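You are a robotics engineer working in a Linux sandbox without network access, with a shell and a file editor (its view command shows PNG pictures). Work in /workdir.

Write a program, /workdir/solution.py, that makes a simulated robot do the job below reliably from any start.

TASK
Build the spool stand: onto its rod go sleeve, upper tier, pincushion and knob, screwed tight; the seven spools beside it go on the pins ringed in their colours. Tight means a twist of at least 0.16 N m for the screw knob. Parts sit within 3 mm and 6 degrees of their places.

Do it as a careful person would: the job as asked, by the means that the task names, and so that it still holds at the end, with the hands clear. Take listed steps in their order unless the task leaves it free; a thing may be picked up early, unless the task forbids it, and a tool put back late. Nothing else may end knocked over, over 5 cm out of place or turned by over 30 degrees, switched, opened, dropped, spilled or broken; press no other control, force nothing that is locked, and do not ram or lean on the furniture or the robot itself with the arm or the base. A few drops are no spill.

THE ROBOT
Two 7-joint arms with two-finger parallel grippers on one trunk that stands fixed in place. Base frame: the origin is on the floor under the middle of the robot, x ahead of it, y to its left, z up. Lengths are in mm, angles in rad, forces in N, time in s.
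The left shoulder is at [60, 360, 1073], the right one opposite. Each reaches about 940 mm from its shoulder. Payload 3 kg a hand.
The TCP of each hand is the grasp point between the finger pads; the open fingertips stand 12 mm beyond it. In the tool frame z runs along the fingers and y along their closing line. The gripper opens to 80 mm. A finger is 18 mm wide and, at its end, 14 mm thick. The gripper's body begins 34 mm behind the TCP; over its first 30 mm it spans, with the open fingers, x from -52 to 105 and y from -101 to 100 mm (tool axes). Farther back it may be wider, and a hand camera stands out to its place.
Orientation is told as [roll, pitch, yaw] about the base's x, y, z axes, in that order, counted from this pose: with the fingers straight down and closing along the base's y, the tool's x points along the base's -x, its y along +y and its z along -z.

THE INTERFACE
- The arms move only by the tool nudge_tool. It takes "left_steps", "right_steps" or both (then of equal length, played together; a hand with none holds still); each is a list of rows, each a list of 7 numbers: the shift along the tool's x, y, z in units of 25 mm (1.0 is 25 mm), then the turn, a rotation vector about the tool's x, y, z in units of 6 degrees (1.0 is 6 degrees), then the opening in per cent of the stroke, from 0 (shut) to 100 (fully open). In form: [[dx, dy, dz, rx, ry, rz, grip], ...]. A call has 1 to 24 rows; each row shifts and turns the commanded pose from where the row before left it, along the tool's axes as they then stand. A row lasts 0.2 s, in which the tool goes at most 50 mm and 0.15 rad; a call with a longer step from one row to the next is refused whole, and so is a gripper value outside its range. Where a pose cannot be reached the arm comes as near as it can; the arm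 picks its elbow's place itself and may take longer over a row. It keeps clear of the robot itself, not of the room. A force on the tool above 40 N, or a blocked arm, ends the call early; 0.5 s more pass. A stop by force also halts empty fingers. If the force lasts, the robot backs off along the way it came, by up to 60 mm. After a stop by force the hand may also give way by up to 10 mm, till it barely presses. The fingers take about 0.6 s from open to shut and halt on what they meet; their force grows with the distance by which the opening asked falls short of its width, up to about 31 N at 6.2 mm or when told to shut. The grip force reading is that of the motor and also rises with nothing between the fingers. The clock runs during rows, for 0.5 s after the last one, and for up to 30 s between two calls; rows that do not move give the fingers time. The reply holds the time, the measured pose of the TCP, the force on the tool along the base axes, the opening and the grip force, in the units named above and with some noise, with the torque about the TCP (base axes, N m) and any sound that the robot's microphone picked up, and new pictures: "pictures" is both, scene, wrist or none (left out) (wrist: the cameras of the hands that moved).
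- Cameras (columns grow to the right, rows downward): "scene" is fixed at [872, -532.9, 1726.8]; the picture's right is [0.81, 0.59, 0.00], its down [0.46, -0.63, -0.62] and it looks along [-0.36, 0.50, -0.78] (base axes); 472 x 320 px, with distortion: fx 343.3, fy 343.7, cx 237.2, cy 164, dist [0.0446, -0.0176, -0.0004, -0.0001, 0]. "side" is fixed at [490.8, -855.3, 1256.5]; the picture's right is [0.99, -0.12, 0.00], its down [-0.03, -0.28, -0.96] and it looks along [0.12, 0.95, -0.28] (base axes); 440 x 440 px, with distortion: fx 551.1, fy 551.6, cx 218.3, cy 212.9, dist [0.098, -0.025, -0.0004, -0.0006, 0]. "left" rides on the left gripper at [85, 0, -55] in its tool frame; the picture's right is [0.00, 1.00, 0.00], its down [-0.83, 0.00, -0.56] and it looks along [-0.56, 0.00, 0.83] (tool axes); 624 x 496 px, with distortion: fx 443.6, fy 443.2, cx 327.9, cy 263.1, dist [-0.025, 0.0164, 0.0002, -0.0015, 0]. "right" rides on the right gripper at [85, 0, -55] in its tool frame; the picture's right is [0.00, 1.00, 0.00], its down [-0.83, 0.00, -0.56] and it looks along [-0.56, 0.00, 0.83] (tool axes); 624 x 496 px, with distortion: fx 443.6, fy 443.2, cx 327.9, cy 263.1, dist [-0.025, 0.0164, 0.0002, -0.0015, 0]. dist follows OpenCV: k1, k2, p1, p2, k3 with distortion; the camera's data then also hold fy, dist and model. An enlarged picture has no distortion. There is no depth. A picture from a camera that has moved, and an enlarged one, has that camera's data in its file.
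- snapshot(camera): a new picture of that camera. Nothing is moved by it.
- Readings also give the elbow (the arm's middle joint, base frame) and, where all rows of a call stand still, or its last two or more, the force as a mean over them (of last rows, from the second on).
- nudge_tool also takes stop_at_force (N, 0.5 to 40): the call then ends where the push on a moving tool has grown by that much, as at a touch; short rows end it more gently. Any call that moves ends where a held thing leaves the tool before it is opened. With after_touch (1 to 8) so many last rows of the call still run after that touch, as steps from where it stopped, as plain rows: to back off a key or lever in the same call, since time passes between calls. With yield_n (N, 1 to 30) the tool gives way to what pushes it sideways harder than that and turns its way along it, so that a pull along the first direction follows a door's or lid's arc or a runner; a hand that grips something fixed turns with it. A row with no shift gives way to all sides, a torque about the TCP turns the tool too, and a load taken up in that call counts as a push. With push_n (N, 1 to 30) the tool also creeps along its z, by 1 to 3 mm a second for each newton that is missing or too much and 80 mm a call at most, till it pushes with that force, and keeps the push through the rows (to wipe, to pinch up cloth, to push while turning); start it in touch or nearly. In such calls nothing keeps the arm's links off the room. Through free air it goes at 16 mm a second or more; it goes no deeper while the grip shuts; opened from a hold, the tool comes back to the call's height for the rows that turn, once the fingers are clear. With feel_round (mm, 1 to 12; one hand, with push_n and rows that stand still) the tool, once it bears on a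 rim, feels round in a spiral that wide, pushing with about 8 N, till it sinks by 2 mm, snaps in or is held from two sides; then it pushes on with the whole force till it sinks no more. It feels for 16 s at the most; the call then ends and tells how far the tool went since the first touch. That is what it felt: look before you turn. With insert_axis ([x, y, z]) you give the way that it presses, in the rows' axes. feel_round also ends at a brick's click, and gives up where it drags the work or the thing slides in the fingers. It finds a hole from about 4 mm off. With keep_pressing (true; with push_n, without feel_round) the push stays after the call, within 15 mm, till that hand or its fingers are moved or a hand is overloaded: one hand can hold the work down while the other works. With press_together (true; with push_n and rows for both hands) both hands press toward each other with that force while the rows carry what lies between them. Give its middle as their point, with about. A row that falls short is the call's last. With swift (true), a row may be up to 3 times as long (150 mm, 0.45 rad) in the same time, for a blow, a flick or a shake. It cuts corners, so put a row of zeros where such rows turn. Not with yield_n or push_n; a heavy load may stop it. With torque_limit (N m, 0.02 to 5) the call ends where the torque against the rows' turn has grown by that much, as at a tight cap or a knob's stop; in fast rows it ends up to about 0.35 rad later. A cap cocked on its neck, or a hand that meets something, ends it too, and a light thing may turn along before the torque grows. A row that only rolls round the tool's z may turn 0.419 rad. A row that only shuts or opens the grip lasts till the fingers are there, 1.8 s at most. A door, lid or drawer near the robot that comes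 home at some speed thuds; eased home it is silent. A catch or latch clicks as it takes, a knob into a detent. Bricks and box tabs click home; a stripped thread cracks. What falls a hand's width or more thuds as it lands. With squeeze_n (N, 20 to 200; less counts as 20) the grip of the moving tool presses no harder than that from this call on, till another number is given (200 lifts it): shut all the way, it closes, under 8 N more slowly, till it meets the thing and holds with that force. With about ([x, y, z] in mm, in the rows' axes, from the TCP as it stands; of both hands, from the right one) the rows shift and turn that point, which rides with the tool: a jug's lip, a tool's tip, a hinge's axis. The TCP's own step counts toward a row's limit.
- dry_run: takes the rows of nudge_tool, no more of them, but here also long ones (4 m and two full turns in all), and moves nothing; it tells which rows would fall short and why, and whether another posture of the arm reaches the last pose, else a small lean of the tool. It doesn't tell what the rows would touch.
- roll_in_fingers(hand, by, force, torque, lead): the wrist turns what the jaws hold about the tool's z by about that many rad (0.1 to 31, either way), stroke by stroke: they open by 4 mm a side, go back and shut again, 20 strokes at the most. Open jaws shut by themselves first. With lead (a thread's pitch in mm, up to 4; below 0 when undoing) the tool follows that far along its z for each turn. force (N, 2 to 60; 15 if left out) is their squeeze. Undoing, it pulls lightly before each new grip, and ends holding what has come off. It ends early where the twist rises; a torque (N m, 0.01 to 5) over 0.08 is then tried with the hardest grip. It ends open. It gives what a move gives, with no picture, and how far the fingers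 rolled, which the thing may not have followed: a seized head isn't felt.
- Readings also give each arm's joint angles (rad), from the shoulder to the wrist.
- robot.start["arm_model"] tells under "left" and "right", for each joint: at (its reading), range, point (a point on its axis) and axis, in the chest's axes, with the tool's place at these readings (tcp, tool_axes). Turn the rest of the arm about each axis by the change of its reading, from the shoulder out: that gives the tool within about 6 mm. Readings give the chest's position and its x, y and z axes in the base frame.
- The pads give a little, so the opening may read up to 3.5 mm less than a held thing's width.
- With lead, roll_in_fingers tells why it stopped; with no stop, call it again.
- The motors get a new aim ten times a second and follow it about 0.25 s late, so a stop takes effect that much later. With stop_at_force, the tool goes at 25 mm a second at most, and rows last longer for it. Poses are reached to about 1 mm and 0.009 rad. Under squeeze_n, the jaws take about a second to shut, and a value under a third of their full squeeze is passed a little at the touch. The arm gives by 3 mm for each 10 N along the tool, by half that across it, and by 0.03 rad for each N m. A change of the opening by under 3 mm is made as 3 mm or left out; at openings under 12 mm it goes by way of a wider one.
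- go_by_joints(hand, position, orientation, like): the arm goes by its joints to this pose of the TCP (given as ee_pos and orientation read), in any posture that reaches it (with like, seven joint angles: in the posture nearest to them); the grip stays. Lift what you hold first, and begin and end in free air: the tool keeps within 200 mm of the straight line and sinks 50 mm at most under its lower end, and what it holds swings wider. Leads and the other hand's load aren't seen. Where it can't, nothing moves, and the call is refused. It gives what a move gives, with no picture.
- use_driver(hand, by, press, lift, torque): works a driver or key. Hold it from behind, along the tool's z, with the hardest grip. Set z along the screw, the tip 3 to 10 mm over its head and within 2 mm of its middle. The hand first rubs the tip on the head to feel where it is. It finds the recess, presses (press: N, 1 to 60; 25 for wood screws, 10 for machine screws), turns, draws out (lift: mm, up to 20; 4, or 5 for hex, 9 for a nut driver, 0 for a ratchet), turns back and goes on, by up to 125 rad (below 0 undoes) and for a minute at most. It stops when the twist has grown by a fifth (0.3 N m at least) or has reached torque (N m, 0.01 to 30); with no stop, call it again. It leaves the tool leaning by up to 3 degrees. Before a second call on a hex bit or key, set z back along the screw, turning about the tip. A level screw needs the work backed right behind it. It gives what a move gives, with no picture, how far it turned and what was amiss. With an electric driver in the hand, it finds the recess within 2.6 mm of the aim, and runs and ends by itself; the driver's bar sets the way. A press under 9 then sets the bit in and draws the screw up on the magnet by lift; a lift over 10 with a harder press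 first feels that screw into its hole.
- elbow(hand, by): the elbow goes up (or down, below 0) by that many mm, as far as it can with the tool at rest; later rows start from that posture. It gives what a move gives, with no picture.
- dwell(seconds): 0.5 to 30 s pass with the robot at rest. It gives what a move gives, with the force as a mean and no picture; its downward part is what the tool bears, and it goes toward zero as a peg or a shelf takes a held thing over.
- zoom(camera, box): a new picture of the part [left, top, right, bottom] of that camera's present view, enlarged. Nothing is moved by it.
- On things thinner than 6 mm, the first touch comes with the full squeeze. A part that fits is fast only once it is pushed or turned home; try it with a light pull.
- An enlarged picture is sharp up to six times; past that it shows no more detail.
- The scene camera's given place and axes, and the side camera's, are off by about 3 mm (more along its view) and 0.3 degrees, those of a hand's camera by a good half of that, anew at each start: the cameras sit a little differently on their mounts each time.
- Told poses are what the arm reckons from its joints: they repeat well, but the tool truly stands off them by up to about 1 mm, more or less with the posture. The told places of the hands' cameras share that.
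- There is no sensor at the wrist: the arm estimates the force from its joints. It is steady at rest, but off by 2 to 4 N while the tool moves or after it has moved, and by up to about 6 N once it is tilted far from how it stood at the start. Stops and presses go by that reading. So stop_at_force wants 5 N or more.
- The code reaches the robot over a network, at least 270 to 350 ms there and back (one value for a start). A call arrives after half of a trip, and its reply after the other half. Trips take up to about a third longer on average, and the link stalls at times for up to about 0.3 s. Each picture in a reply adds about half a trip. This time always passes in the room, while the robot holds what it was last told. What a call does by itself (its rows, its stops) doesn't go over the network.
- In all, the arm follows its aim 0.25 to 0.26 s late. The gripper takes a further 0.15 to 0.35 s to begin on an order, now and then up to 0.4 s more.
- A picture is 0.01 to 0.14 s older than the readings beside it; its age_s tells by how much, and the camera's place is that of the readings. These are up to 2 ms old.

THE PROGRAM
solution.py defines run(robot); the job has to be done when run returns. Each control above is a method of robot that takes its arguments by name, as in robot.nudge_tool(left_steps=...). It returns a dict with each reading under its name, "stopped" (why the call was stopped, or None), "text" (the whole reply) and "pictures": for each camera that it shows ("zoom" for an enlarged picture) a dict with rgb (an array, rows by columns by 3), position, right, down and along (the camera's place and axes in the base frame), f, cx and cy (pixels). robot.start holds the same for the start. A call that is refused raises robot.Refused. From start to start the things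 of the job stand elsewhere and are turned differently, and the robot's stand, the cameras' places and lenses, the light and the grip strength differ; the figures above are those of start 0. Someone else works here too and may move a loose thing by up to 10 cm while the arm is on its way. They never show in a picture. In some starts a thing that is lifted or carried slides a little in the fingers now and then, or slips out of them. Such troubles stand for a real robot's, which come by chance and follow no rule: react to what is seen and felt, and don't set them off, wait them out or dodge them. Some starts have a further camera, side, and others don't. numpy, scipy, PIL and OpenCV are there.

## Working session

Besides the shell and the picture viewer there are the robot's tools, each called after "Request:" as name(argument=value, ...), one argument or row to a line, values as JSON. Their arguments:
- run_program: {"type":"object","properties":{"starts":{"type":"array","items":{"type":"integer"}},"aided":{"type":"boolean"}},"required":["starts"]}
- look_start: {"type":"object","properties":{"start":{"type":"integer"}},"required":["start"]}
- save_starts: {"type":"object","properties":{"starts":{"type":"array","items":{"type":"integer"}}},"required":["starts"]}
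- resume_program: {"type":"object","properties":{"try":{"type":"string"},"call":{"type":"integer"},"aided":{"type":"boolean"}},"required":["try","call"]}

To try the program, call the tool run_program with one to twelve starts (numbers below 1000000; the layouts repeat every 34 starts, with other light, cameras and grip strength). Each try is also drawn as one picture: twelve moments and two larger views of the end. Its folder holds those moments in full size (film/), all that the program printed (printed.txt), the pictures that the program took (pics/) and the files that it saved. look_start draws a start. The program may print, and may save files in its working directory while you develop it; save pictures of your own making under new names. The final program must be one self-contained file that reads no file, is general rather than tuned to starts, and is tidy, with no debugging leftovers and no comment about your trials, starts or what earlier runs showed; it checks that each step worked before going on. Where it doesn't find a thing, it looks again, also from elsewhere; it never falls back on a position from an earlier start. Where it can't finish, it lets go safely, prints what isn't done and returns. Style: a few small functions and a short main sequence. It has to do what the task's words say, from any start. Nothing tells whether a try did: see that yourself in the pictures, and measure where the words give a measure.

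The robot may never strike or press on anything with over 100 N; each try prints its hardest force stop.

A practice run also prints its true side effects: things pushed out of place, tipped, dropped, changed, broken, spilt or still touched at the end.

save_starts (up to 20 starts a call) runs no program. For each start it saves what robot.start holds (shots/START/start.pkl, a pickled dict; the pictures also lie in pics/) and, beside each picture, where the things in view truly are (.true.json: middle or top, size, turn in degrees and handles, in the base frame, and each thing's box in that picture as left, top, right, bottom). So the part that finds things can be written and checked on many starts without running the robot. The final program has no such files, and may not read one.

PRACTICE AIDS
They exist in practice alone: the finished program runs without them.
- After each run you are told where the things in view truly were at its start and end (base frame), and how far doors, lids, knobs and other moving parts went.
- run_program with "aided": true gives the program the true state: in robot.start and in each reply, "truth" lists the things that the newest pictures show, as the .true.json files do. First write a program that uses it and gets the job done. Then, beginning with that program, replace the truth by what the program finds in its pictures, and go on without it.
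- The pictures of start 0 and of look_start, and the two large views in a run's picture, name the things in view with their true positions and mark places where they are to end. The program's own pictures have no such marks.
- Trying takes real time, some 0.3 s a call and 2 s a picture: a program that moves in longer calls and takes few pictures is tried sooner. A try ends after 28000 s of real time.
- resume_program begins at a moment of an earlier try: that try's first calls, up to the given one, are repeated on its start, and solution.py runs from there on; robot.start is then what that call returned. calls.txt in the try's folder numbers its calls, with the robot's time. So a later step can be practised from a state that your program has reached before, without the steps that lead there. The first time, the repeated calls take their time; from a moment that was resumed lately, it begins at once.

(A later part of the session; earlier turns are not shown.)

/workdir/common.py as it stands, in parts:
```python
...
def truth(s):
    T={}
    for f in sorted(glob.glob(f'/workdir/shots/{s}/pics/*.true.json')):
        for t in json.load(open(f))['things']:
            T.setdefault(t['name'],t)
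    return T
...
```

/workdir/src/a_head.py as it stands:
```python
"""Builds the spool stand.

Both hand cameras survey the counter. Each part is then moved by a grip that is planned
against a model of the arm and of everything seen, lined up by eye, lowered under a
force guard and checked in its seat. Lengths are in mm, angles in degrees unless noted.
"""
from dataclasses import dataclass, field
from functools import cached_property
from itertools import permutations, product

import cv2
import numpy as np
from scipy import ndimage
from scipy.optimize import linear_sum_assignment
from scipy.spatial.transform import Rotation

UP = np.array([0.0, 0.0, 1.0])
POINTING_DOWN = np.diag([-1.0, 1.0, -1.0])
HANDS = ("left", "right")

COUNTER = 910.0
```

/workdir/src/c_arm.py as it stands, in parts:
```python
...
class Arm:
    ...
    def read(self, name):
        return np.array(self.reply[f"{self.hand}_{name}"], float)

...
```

```bash
cd /workdir && cat src/d_eye.py src/e_parts.py
```

```text
# ---------------------------------------------------------------- pictures and edge fitting

def unit(v):
    return v / (np.linalg.norm(v, axis=-1, keepdims=True) + 1e-9)


def lookup(image, pixels):
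    """The image's values at these pixel positions (any shape), zero outside."""
    flat = pixels.reshape(-1, 2).astype(np.float32)
    grid = np.resize(flat, (len(flat) // 1024 + 1, 1024, 2))
    values = cv2.remap(image, grid, None, cv2.INTER_LINEAR).reshape(-1, *image.shape[2:])
    return values[:len(flat)].reshape(pixels.shape[:-1] + image.shape[2:])


def edge_field(rgb, faint=5.0):
    """Per pixel the cosine and sine of twice the edge normal's angle, fading with contrast."""
    smooth = cv2.GaussianBlur(rgb, (0, 0), 0.8)
    du, dv = (cv2.Sobel(smooth, -1, *order, scale=1 / 8) for order in ((1, 0), (0, 1)))
    uu, vv, uv = (du * du).sum(2), (dv * dv).sum(2), (du * dv).sum(2)
    return np.dstack([uu - vv, 2 * uv]) / (uu + vv + faint ** 2)[..., None]


def doubled(normals):
    u, v = normals[..., 0], normals[..., 1]
    return np.stack([u * u - v * v, 2 * u * v], -1)


class Camera:
    """A pinhole with lens distortion; `usable` is 0 at the border and on the fingers."""

    def __init__(self, position, axes, lens):
        self.position, self.axes, self.lens = position, axes, lens
        self.usable = np.pad(np.ones(np.array(lens["rgb"].shape[:2]) - 6, np.float32), 3)

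    def pixels(self, points):
        x, y, depth = np.moveaxis((points - self.position) @ self.axes.T, -1, 0)
        x, y = (np.clip(v / np.maximum(depth, 1.0), -2, 2) for v in (x, y))
        (k1, k2, p1, p2, _), lens, r2 = self.lens["dist"], self.lens, x * x + y * y
        grow = 1 + k1 * r2 + k2 * r2 * r2
        return np.stack([lens["cx"] + lens["f"] * (x * grow + 2 * p1 * x * y + p2 * (r2 + 2 * x * x)),
                         lens["cy"] + lens["fy"] * (y * grow + 2 * p2 * x * y + p1 * (r2 + 2 * y * y))], -1)

    def mask_fingers(self, tcp, axes, opening):
        half = opening / 2
        for side in (-1, 1):
            for box in (((-10, 10), (half - 1, half + 15), (-11, 13)), ((-11, 11), (half + 6, half + 27), (-36, -9))):
                corners = np.array(list(product(*box))) * [1, side, 1]
                outline_px = self.pixels(tcp + corners @ axes.T).round().astype(np.int32)
                cv2.fillConvexPoly(self.usable, cv2.convexHull(outline_px), 0)
        self.usable = cv2.erode(self.usable, np.ones((5, 5)))

    def shows(self, pixels):
        return lookup(self.usable, pixels) > 0.99


class Picture(Camera):
    def __init__(self, shot, position, tint=1.0):
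        super().__init__(position, np.array([shot[k] for k in ("right", "down", "along")]), shot)
        self.rgb = (shot["rgb"] / tint).astype(np.float32)

    @cached_property
    def field(self):
        return cv2.GaussianBlur(edge_field(self.rgb), (0, 0), 1.0)

    def edge_steps(self, pixels, normals, span=7):
        """Offsets along each normal and the weight of a colour step there."""
        offsets = np.arange(-span - 1.0, span + 1.5, 0.5)
        line = pixels[:, None] + offsets[:, None] * normals[:, None]
        along = normals[:, None, ::-1] * [1, -1]
        colours = sum(lookup(self.rgb, line + k * along) for k in (-1, 0, 1)) / 3
        slope = np.linalg.norm(ndimage.gaussian_filter1d(colours, 1.6, axis=1, order=1), axis=2) * 2
        before, here, after = slope[:, :-2], slope[:, 1:-1], slope[:, 2:]
        peak = (here > before) & (here >= after)
        centre = 0.25 * (after - before) / np.maximum(2 * here - before - after, 1e-6)
        return offsets[1:-1] + np.where(peak, centre, 0), peak * here ** 2 / (here ** 2 + 6.0 ** 2)


def edge_samples(picture, points, tangents, origin, freedoms):
    """Pixels and normals of edge points, and how the pixels move with each freedom."""
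    pixels = picture.pixels(points)
    normals = unit(picture.pixels(points + 0.1 * tangents) - pixels)[:, ::-1] * [1, -1]
    motion = freedoms[:, :3] + np.cross(np.radians(freedoms[:, 3:]), (points - origin)[:, None])
    return pixels, normals, (picture.pixels(points[:, None] + 0.01 * motion) - pixels[:, None]) / 0.01


def coarse_match(pictures, samples, reach):
    """The grid point, within `reach` of the first freedoms, where the edge directions agree best."""
    gain = np.abs(np.vstack([flow for _, _, flow in samples])).mean(0).max(1)
    ticks = [np.linspace(-r, r, 2 * min(int(r * g / 2.5) + 1, 40) + 1) for r, g in zip(reach, gain)]
    grid = np.array(list(product(*ticks)), np.float32)
    votes = -1e-3 * np.linalg.norm(grid, axis=1)
    for picture, (pixels, normals, flow) in zip(pictures, samples):
        moved = pixels.astype(np.float32) + np.tensordot(grid, flow[:, :len(reach)].astype(np.float32), (1, 1))
        votes += lookup(picture.field, moved).reshape(len(grid), -1) @ doubled(normals).ravel()
    return grid[np.argmax(votes)]


def fine_match(pictures, samples):
    """Robust least squares over all freedoms; also gives the share of edges that were met."""
    slopes = np.vstack([np.einsum("nkd,nd->nk", flow, normals) for _, normals, flow in samples])
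    offsets, strength = map(np.vstack, zip(*(picture.edge_steps(pixels, normals)
                                             for picture, (pixels, normals, _) in zip(pictures, samples))))
    amounts = np.zeros(slopes.shape[1])
    for width in np.geomspace(3.0, 1.0, 10):
        miss = offsets - (slopes @ amounts)[:, None]
        weight = strength * np.exp(-0.5 * (miss / width) ** 2)
        weight /= np.maximum(weight.sum(1, keepdims=True), 1)
        met = weight.sum(1)
        amounts += np.linalg.solve((slopes.T * met) @ slopes + 4 * np.eye(len(amounts)),
                                   slopes.T @ (weight * miss).sum(1) - 4 * amounts)
    return amounts, met.mean()


def align(pictures, edges, place, axes, freedoms, reach):
    """Moves a body until its edges lie on those in the pictures.

    `edges(picture, place, axes)` gives the visible edge points and tangents. A freedom is a
    shift and a turn; the first ones are searched within `reach`. Returns the place, the axes
    and the share of edges met (0 where too little is in view).
    """
    freedoms, share = np.array(freedoms, float), 0.0
    for stage in ("coarse", "fine", "fine"):
        samples = [edge_samples(picture, *edges(picture, place, axes), place, freedoms) for picture in pictures]
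        if sum(len(pixels) for pixels, _, _ in samples) < 20:
            return place, axes, 0.0
        if stage == "coarse":
            twist = coarse_match(pictures, samples, reach) @ freedoms[:len(reach)]
        else:
            amounts, share = fine_match(pictures, samples)
            twist = amounts @ freedoms
        place, axes = place + twist[:3], Rotation.from_rotvec(twist[3:], degrees=True).as_matrix() @ axes
    return place, axes, share


def shifts(directions):
    return [[*direction, 0, 0, 0] for direction in directions]


def turns(directions):
    return [[0, 0, 0, *direction] for direction in directions]


# Edges of a fully open finger that its hand's camera sees, in the tool frame.
FINGER_EDGES = np.array([[(9, 54.2, 7.6), (9, 54.1, -4.6)], [(9, 49.2, 7.6), (9, 49.25, -4.6)],
                         [(9, 48, -5.4), (9, 41, -5.35)], [(8, 48.2, -5.4), (-8, 48.35, -5.15)],
                         [(9, 53, 9.5), (9, 41, 9.45)], [(-9, 47, -5.2), (-9, 41, -5.1)]])
CAMERA_MOUNT = np.array([85.0, 0.0, -55.0])


class HandCamera:
    """Learns its true place on the tool and its colour cast from the open fingers in view."""

    def __init__(self):
        self.mounts, self.greys = [], []

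    def learn(self, shot, tcp, axes):
        lines = np.vstack([FINGER_EDGES, FINGER_EDGES * [1, -1, 1]])
        points = np.linspace(lines[:, 0], lines[:, 1], 12).reshape(-1, 3)
        tangents = np.tile(unit(lines[:, 1] - lines[:, 0]), (12, 1))
        picture = Picture(shot, tcp + axes @ CAMERA_MOUNT)
        place, _, share = align([picture], lambda _, at, turn: (at + points @ turn.T, tangents @ turn.T),
                                tcp, axes, shifts(2 * picture.axes), [2.5, 2.5, 4])
        if share > 0.55:
            pads = np.array(list(product([9], [-47, -45, -43, 43, 45, 47], range(-3, 7))))
            self.mounts.append(CAMERA_MOUNT + axes.T @ (tcp - place))
            self.greys.append(lookup(picture.rgb, picture.pixels(place + pads @ axes.T)).mean(0))

    def picture(self, shot, tcp, axes, opening):
        if opening > 79 and len(self.mounts) < 12:
            self.learn(shot, tcp, axes)
        grey = np.mean(self.greys or [np.ones(3)], 0)
        picture = Picture(shot, tcp + axes @ np.median(self.mounts or [CAMERA_MOUNT], 0), grey / grey.mean())
        picture.mask_fingers(tcp, axes, opening)
        return picture


# ---------------------------------------------------------------- the parts
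# A shape is a list of upright cylinders [x, y, radius, bottom, top] over the part's foot.
# A flat one is a circle drawn on the part: a bore's mouth or a coloured ring.

RING = 18.3


def pin_places(count, radius):
    return radius * heading(np.arange(count) * 360.0 / count)


def pinned(count, radius, deck):
    return [row for x, y, _ in pin_places(count, radius)
            for row in ([x, y, RING, deck, deck], [x, y, 3, deck, deck + 31])]


def stacked(*rings):
    return [[0, 0, *ring] for ring in rings]


@dataclass(frozen=True, eq=False)
class Kind:
    shape: np.ndarray
    face: tuple            # radius and height of the round face that it is found by
    swatch: tuple          # radius and height at which its colour is read
    width: float           # of the place where the fingers take it
    hold: float            # height of the TCP over its foot
    tilts: tuple           # of the grips to choose from
    pins: tuple = ()       # count, radius and deck height

    @property
    def height(self):
        return self.shape[:, 4].max()

    @property
    def radius(self):
        return self.shape[:, 2].max()


BASE = Kind(np.array(stacked((68, 0, 24), (4, 24, 172)) + pinned(4, 47, 24)), (68, 24), (17, 24),
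            8, 150, (0, 20, 40, -20, -40, -60), (4, 47, 24))
TIER = Kind(np.array(stacked((58, 0, 8), (10.5, 8, 60), (4.5, 60, 60)) + pinned(3, 38, 8)), (58, 8), (17, 8),
            21, 53, (35, 40, 45, -35, -42, -50), (3, 38, 8))
SLEEVE = Kind(np.array(stacked((7.75, 0, 54), (5.3, 54, 54))), (7.75, 54), (6.5, 54),
              15.5, 46, (-70, -75, -80))
CUSHION = Kind(np.array(stacked((23.5, 6, 16), (20.5, 0, 22), (4.5, 22, 22))), (23, 14), (12, 22),
               47, 17, (0, 10, 20, 30, -15, -30, -45))
KNOB = Kind(np.array(stacked((14.7, 6, 16), (8, 0, 6), (10, 16, 19))), (14.7, 14), (5, 19),
            29.5, 17, (0, 15, 30, -20, -40))
SPOOL = Kind(np.array(stacked((16, 0, 3), (15.5, 3, 42), (16, 42, 45), (3.7, 45, 45))), (16, 45), (15.6, 22),
             31, 37, (0, 5, 10, 15, 20, 25, 30, 35, 40, -20, -35, -50, -60))

THREAD_HUES = {"red": 1, "orange": 25, "yellow": 52, "green": 130, "blue": -140, "purple": -88, "white": None}
# Name: kind and hue (None is white). Big things come first, as they rule out look-alikes.
WANTED = {"base": (BASE, 31), "tier": (TIER, 31), "pincushion": (CUSHION, -38),
          **{f"{colour} spool": (SPOOL, hue) for colour, hue in THREAD_HUES.items()},
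          "knob": (KNOB, None), "sleeve": (SLEEVE, 48)}


def upright(yaw):
    return Rotation.from_euler("z", yaw, degrees=True).as_matrix()


@dataclass(eq=False)
class Part:
    name: str
    kind: Kind
    place: np.ndarray
    axes: np.ndarray = field(default_factory=lambda: np.eye(3))
    host: "Part" = None
    seat: np.ndarray = None    # where its foot belongs, in the host's frame
    mounted: bool = False


def hidden(points, eye, shape):
    """Which points lie behind or inside the shape's cylinders, as seen from the eye."""
    x, y, radius, bottom, top = shape[shape[:, 4] > shape[:, 3]].T
    ray = (eye - points)[:, None]
    rise = np.where(np.abs(ray[..., 2]) < 1e-6, 1e-6, ray[..., 2])
    ends = np.stack([bottom + 0.3 - points[:, 2:], top - 0.3 - points[:, 2:]]) / rise
    first, last = np.maximum(ends.min(0), 0), np.minimum(ends.max(0), 1)
    offset = np.stack([x, y], -1) - points[:, None, :2]
    nearest = np.clip((offset * ray[..., :2]).sum(2) / ((ray[..., :2] ** 2).sum(2) + 1e-9), first, last)
    passing = np.linalg.norm(offset - nearest[..., None] * ray[..., :2], axis=2)
    return ((first < last) & (passing < radius - 0.3)).any(1)


def contours(shape, eye):
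    """Points and tangents on the rims and side outlines of a shape, as seen from the eye."""
    points, tangents = [], []
    for x, y, radius, bottom, top in shape:
        outward = heading(np.linspace(0, 360, int(12 + 6 * radius ** 0.7), endpoint=False))
        for z in {bottom, top}:
            points.append([x, y, z] + radius * outward)
            tangents.append(np.cross(UP, outward))
        toward = eye[:2] - [x, y]
        spread = np.degrees(np.arccos(min(radius / (np.linalg.norm(toward) + 1e-9), 1.0)))
        heights = np.arange(bottom + 2, top - 1, 2.0)[:, None]
        for side in heading(bearing(toward) + np.array([-spread, spread])):
            points.append([x, y, 0] + radius * side + heights * UP)
            tangents.append(np.tile(UP, (len(heights), 1)))
    return np.vstack(points), np.vstack(tangents)


def in_sight(camera, points, parts):
    seen = camera.shows(camera.pixels(points))
    for part in parts:
        eye = (camera.position - part.place) @ part.axes
        seen &= ~hidden((points - part.place) @ part.axes, eye, part.kind.shape)
    return seen


def edges_of(shape, others):
    """The edge function, for `align`, of a shape that the other parts may hide."""
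    def edges(camera, place, axes):
        eye = (camera.position - place) @ axes
        points, tangents = contours(shape, eye)
        open_view = ~hidden(points, eye, shape)
        points, tangents = place + points[open_view] @ axes.T, tangents[open_view] @ axes.T
        crosswise = np.linalg.norm(np.cross(tangents, unit(points - camera.position)), axis=1) > 0.25
        seen = crosswise & in_sight(camera, points, others)
        return points[seen], tangents[seen]
    return edges


def riders(part, parts):
    """The parts that are mounted on this one, or on those."""
    return [rider for other in parts if other.mounted and other.host is part
            for rider in (other, *riders(other, parts))]


def set_pose(part, parts, place, axes):
    """Puts a part there in the model, and with it all that it carries."""
    turn = axes @ part.axes.T
    for rider in riders(part, parts):
        rider.place, rider.axes = place + turn @ (rider.place - part.place), turn @ rider.axes
    part.place, part.axes = place, axes


def whole_shape(part, parts):
    shapes = [part.kind.shape]
    for rider in riders(part, parts):
        shape = rider.kind.shape.copy()
        feet = (rider.place + shape[:, :2] @ rider.axes[:, :2].T - part.place) @ part.axes
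        shape[:, :2], shape[:, 3:] = feet[:, :2], shape[:, 3:] + feet[:, 2:]
        shapes.append(shape)
    return np.vstack(shapes)


def locate(pictures, part, parts, reach, swing=2.0):
    """Fits a part, with all that it carries, on the level where it stands: place, axes, share."""
    others = [other for other in parts if other is not part and other not in riders(part, parts)]
    freedoms, reaches = shifts(2 * np.eye(3)[:2]), [reach / 2] * 2
    if part.kind.pins:
        freedoms, reaches = freedoms + turns([2 * UP]), reaches + [swing / 2] * (swing > 2)
    return align(pictures, edges_of(whole_shape(part, parts), others), part.place, part.axes, freedoms, reaches)
```

```bash
cd /workdir && cat src/f_find.py e1.py load.py dev.py t1.py common.py
```

```text
# ---------------------------------------------------------------- finding the parts

def ground_grid(pictures, cell, margin=330.0):
    """Points of the counter's plane around the middles of the pictures."""
    middles = np.array([p.position + p.axes[2] * (COUNTER - p.position[2]) / p.axes[2, 2] for p in pictures])
    xs, ys = (np.arange(middles[:, k].min() - margin, middles[:, k].max() + margin, cell) for k in (0, 1))
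    return np.stack(np.meshgrid(xs, ys, [COUNTER], indexing="ij"), -1)[:, :, 0].astype(np.float32)


def from_above(picture, grid, height):
    """The picture laid onto the grid at this height over the counter, and where it has data."""
    coarse = picture.pixels(grid[::4, ::4] + height * UP).astype(np.float32)
    pixels = cv2.warpAffine(coarse, 4.0 * np.eye(2, 3), grid.shape[1::-1], borderMode=cv2.BORDER_REPLICATE)
    return lookup(picture.rgb, pixels), picture.shows(pixels)


def round_faces(pictures, kind):
    """Foot places under the level discs that have the size and height of this kind's face."""
    cell, (radius, height) = 1.5, kind.face
    grid = ground_grid(pictures, cell)
    total, views = 0.0, 0.0
    for picture in pictures:
        rgb, seen = from_above(picture, grid, height)
        total, views = total + edge_field(rgb) * seen[..., None], views + seen
    half = int(radius / cell) + 4
    offsets = np.dstack(np.meshgrid(*[np.arange(-half, half + 1.0)] * 2))
    rim = np.exp(-0.5 * (np.linalg.norm(offsets, axis=2) - radius / cell) ** 2)
    kernel = doubled(unit(offsets)) * (rim / rim.sum())[..., None]
    mean = total / (views + 0.5)[..., None]
    score = sum(cv2.filter2D(mean[..., k], -1, kernel[..., k]) for k in (0, 1))
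    peaks = np.argwhere((score == ndimage.maximum_filter(score, half)) & (score > 0.4))
    return [(grid[at].astype(float), score[at]) for at in map(tuple, peaks)]


def ring_points(centre, radius, height):
    return centre + height * UP + radius * heading(np.arange(0.0, 360.0, 10.0))


def colour_at(pictures, points, parts):
    """The median colour of those points that are in sight."""
    colours = np.vstack([lookup(p.rgb, p.pixels(points))[in_sight(p, points, parts)] for p in pictures])
    return np.median(colours, 0) if len(colours) else np.array([0.0, 255.0, 255.0])


def colour_gap(rgb, hue):
    """0 for the same hue, about 1 for one 60 degrees off, or between white and a full colour."""
    red, green, blue = rgb
    fullness = min((1 - rgb.min() / (rgb.max() + 1)) / 0.3, 1.0)
    seen = fullness * np.exp(1j * np.arctan2(3 ** 0.5 * (green - blue), 2 * red - green - blue))
    return abs(seen - (0 if hue is None else np.exp(1j * np.radians(hue))))


def looks_bare(pictures, points):
    """Where the darkest view of these points shows the dark counter; glare moves with the view."""
    darkest = np.full(points.shape, 255.0, np.float32)
    for picture in pictures:
        pixels = picture.pixels(points)
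        rgb = lookup(picture.rgb, pixels)
        darker = picture.shows(pixels) & (rgb[..., 0] < darkest[..., 0])
        darkest[darker] = rgb[darker]
    return (darkest[..., 0] < 90) & (darkest[..., 0] - darkest[..., 2] < 14)


def fit_any_turn(pictures, part, parts):
    """Fits a part from each way that it may be turned, takes the best and returns its share."""
    fits, first = [], part.axes
    period = 360 if riders(part, parts) else 360 / part.kind.pins[0] if part.kind.pins else 1
    for yaw in np.arange(0.0, period, 15.0):
        set_pose(part, parts, part.place, upright(yaw) @ first)
        fits.append(locate(pictures, part, parts, 2.0, 8.0))
    place, axes, share = max(fits, key=lambda fit: fit[2])
    set_pose(part, parts, place, axes)
    return share


def find_standing(pictures, names, known):
    """Those of the named parts that stand upright on the counter, clear of the known ones."""
    found = []
    for kind in dict.fromkeys(WANTED[name][0] for name in names):
        wanted = [name for name in names if WANTED[name][0] is kind]
        spots, costs = [], []
        for place, score in round_faces(pictures, kind):
            clear = all(np.linalg.norm((place - other.place)[:2]) > kind.radius + other.kind.radius - 8
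                        for other in known + found)
            if clear and looks_bare(pictures, ring_points(place, kind.radius + 9, 0)).mean() > 0.5:
                rgb = colour_at(pictures, ring_points(place, *kind.swatch), [Part("", kind, place)] + known + found)
                spots.append(place)
                costs.append([min(colour_gap(rgb, WANTED[name][1]) + 2 * (0.9 - score), 1.2) for name in wanted])
        for row, column in zip(*linear_sum_assignment(np.reshape(costs, (-1, len(wanted))))):
            part = Part(wanted[column], kind, spots[row])
            if costs[row][column] < 1.2 and fit_any_turn(pictures, part, known + found) > 0.3:
                found.append(part)
    return found


def assign_seats(pictures, parts):
    """Gives each part its host and seat; a spool's pin is the one ringed in its colour."""
    base, tier = parts["base"], parts["tier"]
    level = BASE.pins[2]
    for name in ("sleeve", "tier", "pincushion", "knob"):
        parts[name].host, parts[name].seat = base, level * UP
        level += parts[name].kind.height
    seats = [(host, at + host.kind.pins[2] * UP) for host in (base, tier) for at in pin_places(*host.kind.pins[:2])]
    rings = [colour_at(pictures, ring_points(host.place + host.axes @ seat, 12, 0), parts.values())
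             for host, seat in seats]
    costs = [[colour_gap(rgb, hue) ** 2 for rgb in rings] for hue in THREAD_HUES.values()]
    for colour, column in zip(THREAD_HUES, linear_sum_assignment(costs)[1]):
        spool = parts[f"{colour} spool"]
        spool.host, spool.seat = seats[column]


# ---------------------------------------------------------------- mapping the rest of the counter

def edge_agreement(pictures, grid, height):
    """How well the pictures agree that a level edge lies at this height, and their number."""
    total, power, views = 0.0, 0.0, 0.0
    for picture in pictures:
        rgb, seen = from_above(picture, grid, height)
        grey = cv2.GaussianBlur(np.sqrt(rgb @ np.float32([0.5, 0.35, 0.15])), (0, 0), 0.7)
        slope = cv2.Sobel(grey, -1, 1, 0, scale=1 / 8) + 1j * cv2.Sobel(grey, -1, 0, 1, scale=1 / 8)
        slope *= cv2.erode(seen.astype(np.float32), np.ones((5, 5))) / np.hypot(np.abs(slope), 0.25)
        total, power, views = total + slope, power + np.abs(slope) ** 2, views + seen
    pairs = np.maximum(views * (views - 1), 2)
    return cv2.GaussianBlur((np.abs(total) ** 2 - power) / pairs, (0, 0), 1.5), views


def height_map(pictures, grid):
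    """Heights over the counter of the edges that several pictures agree on."""
    cell, levels = grid[1, 0, 0] - grid[0, 0, 0], np.arange(0.0, 160.0, 5.0)
    scores = []
    for height in levels:
        agreement, views = edge_agreement(pictures, grid, height)
        scores.append((agreement * np.minimum(views / 3.5, 1)).astype(np.float32))
    votes = np.zeros((len(levels), *grid.shape[:2]), np.uint8)
    for picture in pictures:
        rays = grid[::2, ::2] - picture.position
        rays = rays[picture.shows(picture.pixels(grid[::2, ::2]))]
        reach = (COUNTER + levels[:, None] - picture.position[2]) / rays[:, 2]
        cells = (picture.position[:2] + reach[..., None] * rays[:, :2] - grid[0, 0, :2]) / cell
        along = np.array([lookup(score, at[:, ::-1]) for score, at in zip(scores, cells)])
        best = along.argmax(0)
        rival = np.where(np.abs(np.arange(len(levels))[:, None] - best) > 4, along, 0).max(0)
        sure = np.flatnonzero((along.max(0) > 0.3) & (along.max(0) > rival + 0.12))
        hit = np.zeros(votes.shape, bool)
        hit[(best[sure], *cells[best[sure], sure].round().astype(int).clip(0, np.array(grid.shape[:2]) - 1).T)] = True
        votes += ndimage.maximum_filter(hit, (3, 2, 2))
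    solid = votes >= 2
    labels, _ = ndimage.label(solid, np.ones((3, 3, 3)))
    solid &= (np.bincount(labels.ravel()) > 60)[labels]
    return (solid * levels[:, None, None]).max(0)


def covering_posts(grid, mask, top):
    """A few posts of this height that cover the mask."""
    cell = grid[1, 0, 0] - grid[0, 0, 0]
    depth, posts = ndimage.distance_transform_edt(mask) * cell, []
    points, depth = grid[mask][:, :2], depth[mask]
    uncovered = depth > 0
    while uncovered.any():
        gaps = np.linalg.norm(points - points[uncovered][np.argmax(depth[uncovered])], axis=1)
        best = np.argmax(np.where(gaps <= depth + 3, depth - 0.01 * gaps, -1))
        posts.append([*points[best], depth[best] + 2, top])
        uncovered &= np.linalg.norm(points - points[best], axis=1) > depth[best] + 6
    return posts


def clutter_posts(grid, heights, bare):
    """Posts over the raised patches. A small patch counts only beside something on the counter."""
    posts, beside = [], ndimage.distance_transform_edt(bare)
    for low, high, cells in ((20, 40, 2), (40, 70, 18), (70, 110, 8), (110, 160, 0)):
        patches = ndimage.binary_closing((heights >= low) & (heights < high), iterations=2)
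        labels, count = ndimage.label(ndimage.binary_dilation(patches, iterations=3))
        for patch in (patches & (labels == label) for label in range(1, count + 1)):
            if patch.sum() > 150 or (patch.sum() > 12 and np.median(beside[patch]) < cells):
                top = COUNTER + np.percentile(heights[patch], 90) + 5
                posts += covering_posts(grid, ndimage.binary_fill_holes(patch), top)
    posts = np.reshape(posts, (-1, 4))
    # The top of a tall thing lies outside the pictures: behind its rim, take it to be taller.
    unseen = posts[posts[:, 3] > COUNTER + 112]
    unseen[:, :2] += 42 * unit(unseen[:, :2])
    unseen[:, 3] = COUNTER + 225
    return np.vstack([posts, unseen])


def map_counter(pictures, parts):
    """Posts that cover the clutter, and spots [x, y, free radius] of the bare counter."""
    cell = 2.5
    grid = ground_grid(pictures, cell)
    heights, bare = height_map(pictures, grid), looks_bare(pictures, grid)
    for part in parts:
        near = np.linalg.norm(grid[..., :2] - part.place[:2], axis=2) < part.kind.radius + 10
        heights[near & (heights < part.kind.height + 25)] = 0
        bare |= near
    labels, _ = ndimage.label(ndimage.binary_opening(bare, iterations=3))
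    counter = ndimage.binary_closing(labels == np.argmax(np.bincount(labels[labels > 0])), iterations=3)
    outline_cells = cv2.convexHull(np.argwhere(counter)[:, ::-1].astype(np.int32))
    inland = ndimage.binary_erosion(cv2.fillConvexPoly(np.zeros(bare.shape, np.uint8), outline_cells, 1), iterations=8)
    posts = clutter_posts(grid, heights * inland, bare | ~inland)
    spots = np.dstack([grid[..., :2], ndimage.distance_transform_edt(counter) * cell])[::8, ::8].reshape(-1, 3)
    spots[:, 2] = np.minimum(spots[:, 2], room_among(spots, posts))
    return posts, spots[spots[:, 2] > 30].astype(float)
import pickle
def run(robot):
    arms={h:Arm(robot,h) for h in HANDS}
    mid=bearing(sum(a.aim[:3] for a in arms.values()))
    out=[]
    for a in arms.values():
        a.move([*a.aim[:2],max(a.aim[2],1230),0,0],a.rest); a.take_rest_posture()
    for a in arms.values():
        sg=1 if a.hand=='left' else -1
        for k in list(range(-5,6))[::-sg]:
            b=mid+7.5*k
            if (b>0)!=(a.hand=='left'): continue
            p=np.array([*(heading(b)*(560 if k%2 else 680))[:2],1270,b-180*sg,-50 if k%2 else -62])
            a.move(p,stride=45,pictures='wrist'); r=a.reply
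            out.append((a.hand,{k:v for k,v in r.items() if k!='pictures'},r['pictures'][a.hand]))
        a.move(a.rest,stride=45); a.take_rest_posture()
    pickle.dump((robot.start,out),open('survey.pkl','wb'))
import glob,pickle,time,sys
for _f in sorted(glob.glob('/workdir/src/*.py')): exec(compile(open(_f).read(),_f,'exec'))
from common import truth,start,save
from tile import tile
def axes_of(r,h): return Rotation.from_euler("xyz", r[h+"_orientation"]).as_matrix() @ POINTING_DOWN
exec(open('load.py').read())
KINDS={'spool stand base':BASE,'upper tier':TIER,'brass sleeve':SLEEVE,'pincushion':CUSHION,'screw knob':KNOB}
def kind_of(n): return KINDS.get(n) or (SPOOL if n.endswith('cotton spool') else None)
def true_parts(T):
    out=[]
    for n,t in T.items():
        k=kind_of(n)
        if k: out.append(Part(n,k,np.array([*t['centre'][:2],t['foot_top_z'][0]],float),upright(t['yaw']+(45 if k is BASE else 90 if k is TIER else 0))))
    return out
def survey(d):
    st,out=pickle.load(open(d+'/survey.pkl','rb')); s=int(d.split('start')[1])
    C={h:HandCamera() for h in HANDS}; ps=[]
    for h,r,p in out:
        P=C[h].picture(p,np.array(r[h+'_ee_pos']),axes_of(r,h),r[h+'_opening']); P.hand=h; ps.append(P)
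    return ps,true_parts(truth(s%34))
def draw(P,pts,im=None,col=(0,255,0),k=2):
    if im is None: im=cv2.resize(P.rgb,None,fx=k,fy=k,interpolation=cv2.INTER_CUBIC).clip(0,255).astype(np.uint8)
    for u,v in P.pixels(pts): cv2.circle(im,(int(round(((u+.5)*k-.5)*4)),int(round(((v+.5)*k-.5)*4))),4,col,-1,cv2.LINE_AA,2)
    return im
exec(open('dev.py').read())
def short(n): return {'spool stand base':'base','upper tier':'tier','brass sleeve':'sleeve','screw knob':'knob'}.get(n,n.replace('cotton ',''))
ims=[]
for d in sys.argv[1:]:
    ps,tr=survey(d); t=time.time(); tr={short(p.name):p for p in tr}
    found={p.name:p for p in find_standing(ps,list(WANTED),[])}; t1=time.time()-t
    err=max(np.linalg.norm(p.place-tr[n].place) for n,p in found.items())
    bad=[]
    if 'base' in found and 'tier' in found and len(found)==12:
        assign_seats(ps,found)
        for i,c in enumerate(('red','blue','yellow','white','green','orange','purple')):
            h=tr['base' if i<4 else 'tier']; q=h.place+h.axes@pin_places(*h.kind.pins[:2])[i%4]; sp=found[c+' spool']
            if np.linalg.norm((sp.host.place+sp.host.axes@sp.seat-q)[:2])>3.5: bad.append(c)
    posts,spots=map_counter(ps,list(found.values()))
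    print(d[-7:],set(WANTED)-set(found),'err %.1f'%err,bad,len(posts),'%.1f %.1f'%(t1,time.time()-t-t1),flush=True)
    pickle.dump((posts,spots),open(d+'/scene.pkl','wb'))
    im=np.zeros((620,1100,3),np.uint8); 
    M=upright(-45) if d[-2:] in('21','55') else np.eye(3)
    def uv(p): q=M@[p[0],p[1],0]; return (int(520-q[1]),int(1080-q[0]))
    for s_ in spots: cv2.circle(im,uv(s_),2,(90,90,90),-1)
    for p in posts[::-1]: cv2.circle(im,uv(p),int(p[2]),tuple(int(x) for x in cv2.applyColorMap(np.uint8([[p[3]-910]]),cv2.COLORMAP_JET)[0,0,::-1]),-1)
    for p in found.values(): cv2.circle(im,uv(p.place),int(p.kind.radius),(255,255,255),2)
    cv2.putText(im,d[-7:],(5,600),0,1.2,(255,255,255),2); ims.append(im)
save('v/a.png',tile(ims,3,330))
import json, pickle, glob, numpy as np, cv2
def truth(s):
    T={}
    for f in sorted(glob.glob(f'/workdir/shots/{s}/pics/*.true.json')):
        for t in json.load(open(f))['things']:
            T.setdefault(t['name'],t)
    return T
def start(s):
    return pickle.load(open(f'/workdir/shots/{s}/start.pkl','rb'))
def save(name,rgb):
    cv2.imwrite(name,np.ascontiguousarray(rgb[...,::-1]))
```

View /workdir/start0/pics/000_scene.png

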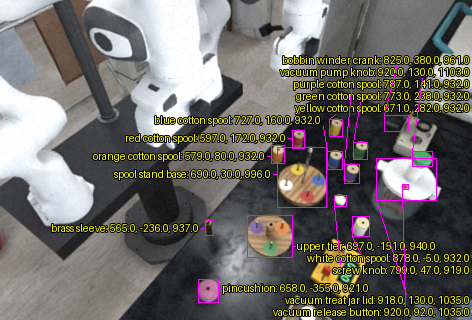

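```bash
cd /workdir && cat feas.py && ls runs && cat > lay.py <<'E'
exec(open('dev.py').read())
def short(n): return {'spool stand base':'base','upper tier':'tier','brass sleeve':'sleeve','screw knob':'knob'}.get(n,n.replace('cotton ',''))
T=truth(0)
for n,t in T.items(): print(n,{k:v for k,v in t.items() if k not in('name','box')})
E
python lay.py
```

```text
import sys,time
exec(open('src/a_head.py').read()+open('src/b_kin.py').read())
from common import *
def setup(s):
    d=start(s); T=truth(s); K={h:Kinematics(d['arm_model'][h],np.array(d['chest position'])) for h in HANDS}
    return d,T,K
def home(K,h):
    k=K[h]; sg=1 if h=='left' else -1
    q=np.array([[0,-0.3,0,1.98,0,1.46,0]],float)
    p=k.forward(q)[0][0]; return q,np.array([*p,0,0])
def cands(K,h,p,tilts,posts,opening,dz=0):
    k=K[h]; q0,p0=home(K,h)
    yaws=np.arange(-110,250,10) if h=='right' else np.arange(-240,120,10)
    P=np.array([[*p,y,t] for y in yaws for t in tilts],float)
    c=bars_clearance(np.vstack([HAND_BODY,finger_bars(opening)]),P,posts)
    keep=c>2; P=P[keep]; c=c[keep]
    if not len(P): return P,c,c
    q=np.repeat(q0,len(P),0); mid=P.copy(); mid[:,2]+=dz; mid[:,:2]=P[:,:2]
    a=np.tile(p0,(len(P),1)); ease=np.full(len(P),9.)
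    for b in (mid,P):
        for _,q,e in k.follow(q,a,b): ease=np.minimum(ease,e)
        a=b
    cs,r=k.spheres(q); c=np.minimum(c,balls_clearance(cs,r,posts))
    return P,c,ease
if __name__=='__main__':
  for s in range(34):
    d,T,K=setup(s); b=T['spool stand base']; B=np.array([*b['centre'][:2],0.]); yaw=b['yaw']
    pins=[B+47*heading(yaw+45.+90*i) for i in range(4)]
    table=[[B[0],B[1],5000,910]]
    base=[[*B[:2],68,932],[*B[:2],4,1082]]
    def rep(p,tilts,posts,op,dz,need=3.5):
        out=''
        for h in HANDS:
            P,c,e=cands(K,h,p,tilts,posts,op,dz); ok=(c>need)&(e>0) if len(P) else np.array([],bool)
            out+=h[0].upper()+'%d/%d '%((ok&(P[:,4]>=0)).sum(),(ok&(P[:,4]<0)).sum()) if len(P) else h[0]+'- '
        return out
    line='%2d (%d,%d) '%(s,B[0],B[1])
    line+='sleeve '+rep(B+[0,0,978],[-70,-75,-80],table+[base[0]]+[[*p[:2],3,964] for p in pins]+[[*B[:2],4,1082]],24,160,2)+'|'
    for i,p in enumerate(pins):
        posts=table+base+[[*B[:2],7.8,986]]+[[*o[:2],16,977] for j,o in enumerate(pins) if j!=i]
        line+=' '+rep(p+[0,0,970],[0,5,10,15,20,25,30,35,40,-20,-35,-50,-60],posts,38,60)+'|'
    line+=' knob '+rep(B+[0,0,1092],[0],table,40,20)+' tier '+rep(B+[0,0,1040],[35,40,45,-35,-50],table+base,30,110,2)
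    print(line,flush=True)
003_start0
004_start0
005_start0
006_start0
007_start0
008_start8
009_start0
009_start16
009_start20
009_start21
009_start30
009_start9
010_start0
010_start14
010_start16
010_start2
010_start20
010_start21
010_start24
010_start29
010_start30
010_start31
010_start7
010_start9
011_start36
011_start43
011_start55
011_start58
011_start64
011_start65
spool stand base {'centre': [690.0, 30.0, 996.0], 'size': [136.0, 136.0, 172.0], 'yaw': -90.0, 'tilt': 0, 'foot_top_z': [910.0, 1082.0]}
brass sleeve {'centre': [565.0, -236.0, 937.0], 'size': [16.0, 15.0, 54.0], 'yaw': -67.0, 'tilt': 0, 'foot_top_z': [910.0, 964.0]}
upper tier {'centre': [697.0, -151.0, 940.0], 'size': [116.0, 116.0, 60.0], 'yaw': -145.0, 'tilt': 0, 'foot_top_z': [910.0, 970.0]}
pincushion {'centre': [658.0, -355.0, 921.0], 'size': [47.0, 47.0, 22.0], 'yaw': -8.0, 'tilt': 0, 'foot_top_z': [910.0, 932.0]}
red cotton spool {'centre': [597.0, 172.0, 932.0], 'size': [32.0, 30.0, 45.0], 'yaw': -151.0, 'tilt': 0, 'foot_top_z': [910.0, 955.0]}
blue cotton spool {'centre': [727.0, 160.0, 932.0], 'size': [32.0, 30.0, 45.0], 'yaw': -106.0, 'tilt': 0, 'foot_top_z': [910.0, 955.0]}
yellow cotton spool {'centre': [671.0, 282.0, 932.0], 'size': [32.0, 30.0, 45.0], 'yaw': -108.0, 'tilt': 0, 'foot_top_z': [910.0, 955.0]}
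white cotton spool {'centre': [878.0, -5.0, 932.0], 'size': [32.0, 30.0, 45.0], 'yaw': 139.0, 'tilt': 0, 'foot_top_z': [910.0, 955.0]}
green cotton spool {'centre': [773.0, 238.0, 932.0], 'size': [32.0, 30.0, 45.0], 'yaw': 57.0, 'tilt': 0, 'foot_top_z': [910.0, 955.0]}
orange cotton spool {'centre': [579.0, 80.0, 932.0], 'size': [32.0, 30.0, 45.0], 'yaw': -56.0, 'tilt': 0, 'foot_top_z': [910.0, 955.0]}
purple cotton spool {'centre': [787.0, 141.0, 932.0], 'size': [32.0, 30.0, 45.0], 'yaw': 72.0, 'tilt': 0, 'foot_top_z': [910.0, 955.0]}
screw knob {'centre': [799.0, 47.0, 919.0], 'size': [30.0, 30.0, 19.0], 'yaw': 61.0, 'tilt': 0, 'foot_top_z': [910.0, 929.0]}
vacuum pump knob {'centre': [920.0, 130.0, 1103.0], 'handles': [[920.0, 130.0, 1105.0]], 'moves': 'slides', 'axis': [0.0, 0.0, 1.0], 'now': -0.0, 'shut_open': [0.0, 42.0]}
bobbin winder crank {'centre': [825.0, 380.0, 961.0], 'handles': [[811.0, 380.0, 945.0]], 'moves': 'turns', 'axis': [1.0, 0.0, 0.0], 'pivot': [845.0, 380.0, 990.0], 'now': 0.0, 'shut_open': [0.0, 360.0]}
vacuum treat jar lid {'centre': [918.0, 130.0, 1035.0], 'handles': [[848.0, 130.0, 1026.0]], 'moves': 'turns', 'axis': [0.0, 1.0, 0.0], 'pivot': [986.0, 130.0, 1026.0], 'now': -0.0, 'shut_open': [0.0, 100.0]}
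vacuum release button {'centre': [920.0, 92.0, 1035.0], 'handles': [[920.0, 92.0, 1037.0]], 'moves': 'slides', 'axis': [0.0, 0.0, -1.0], 'now': -0.0, 'shut_open': [0.0, 3.0]}
```

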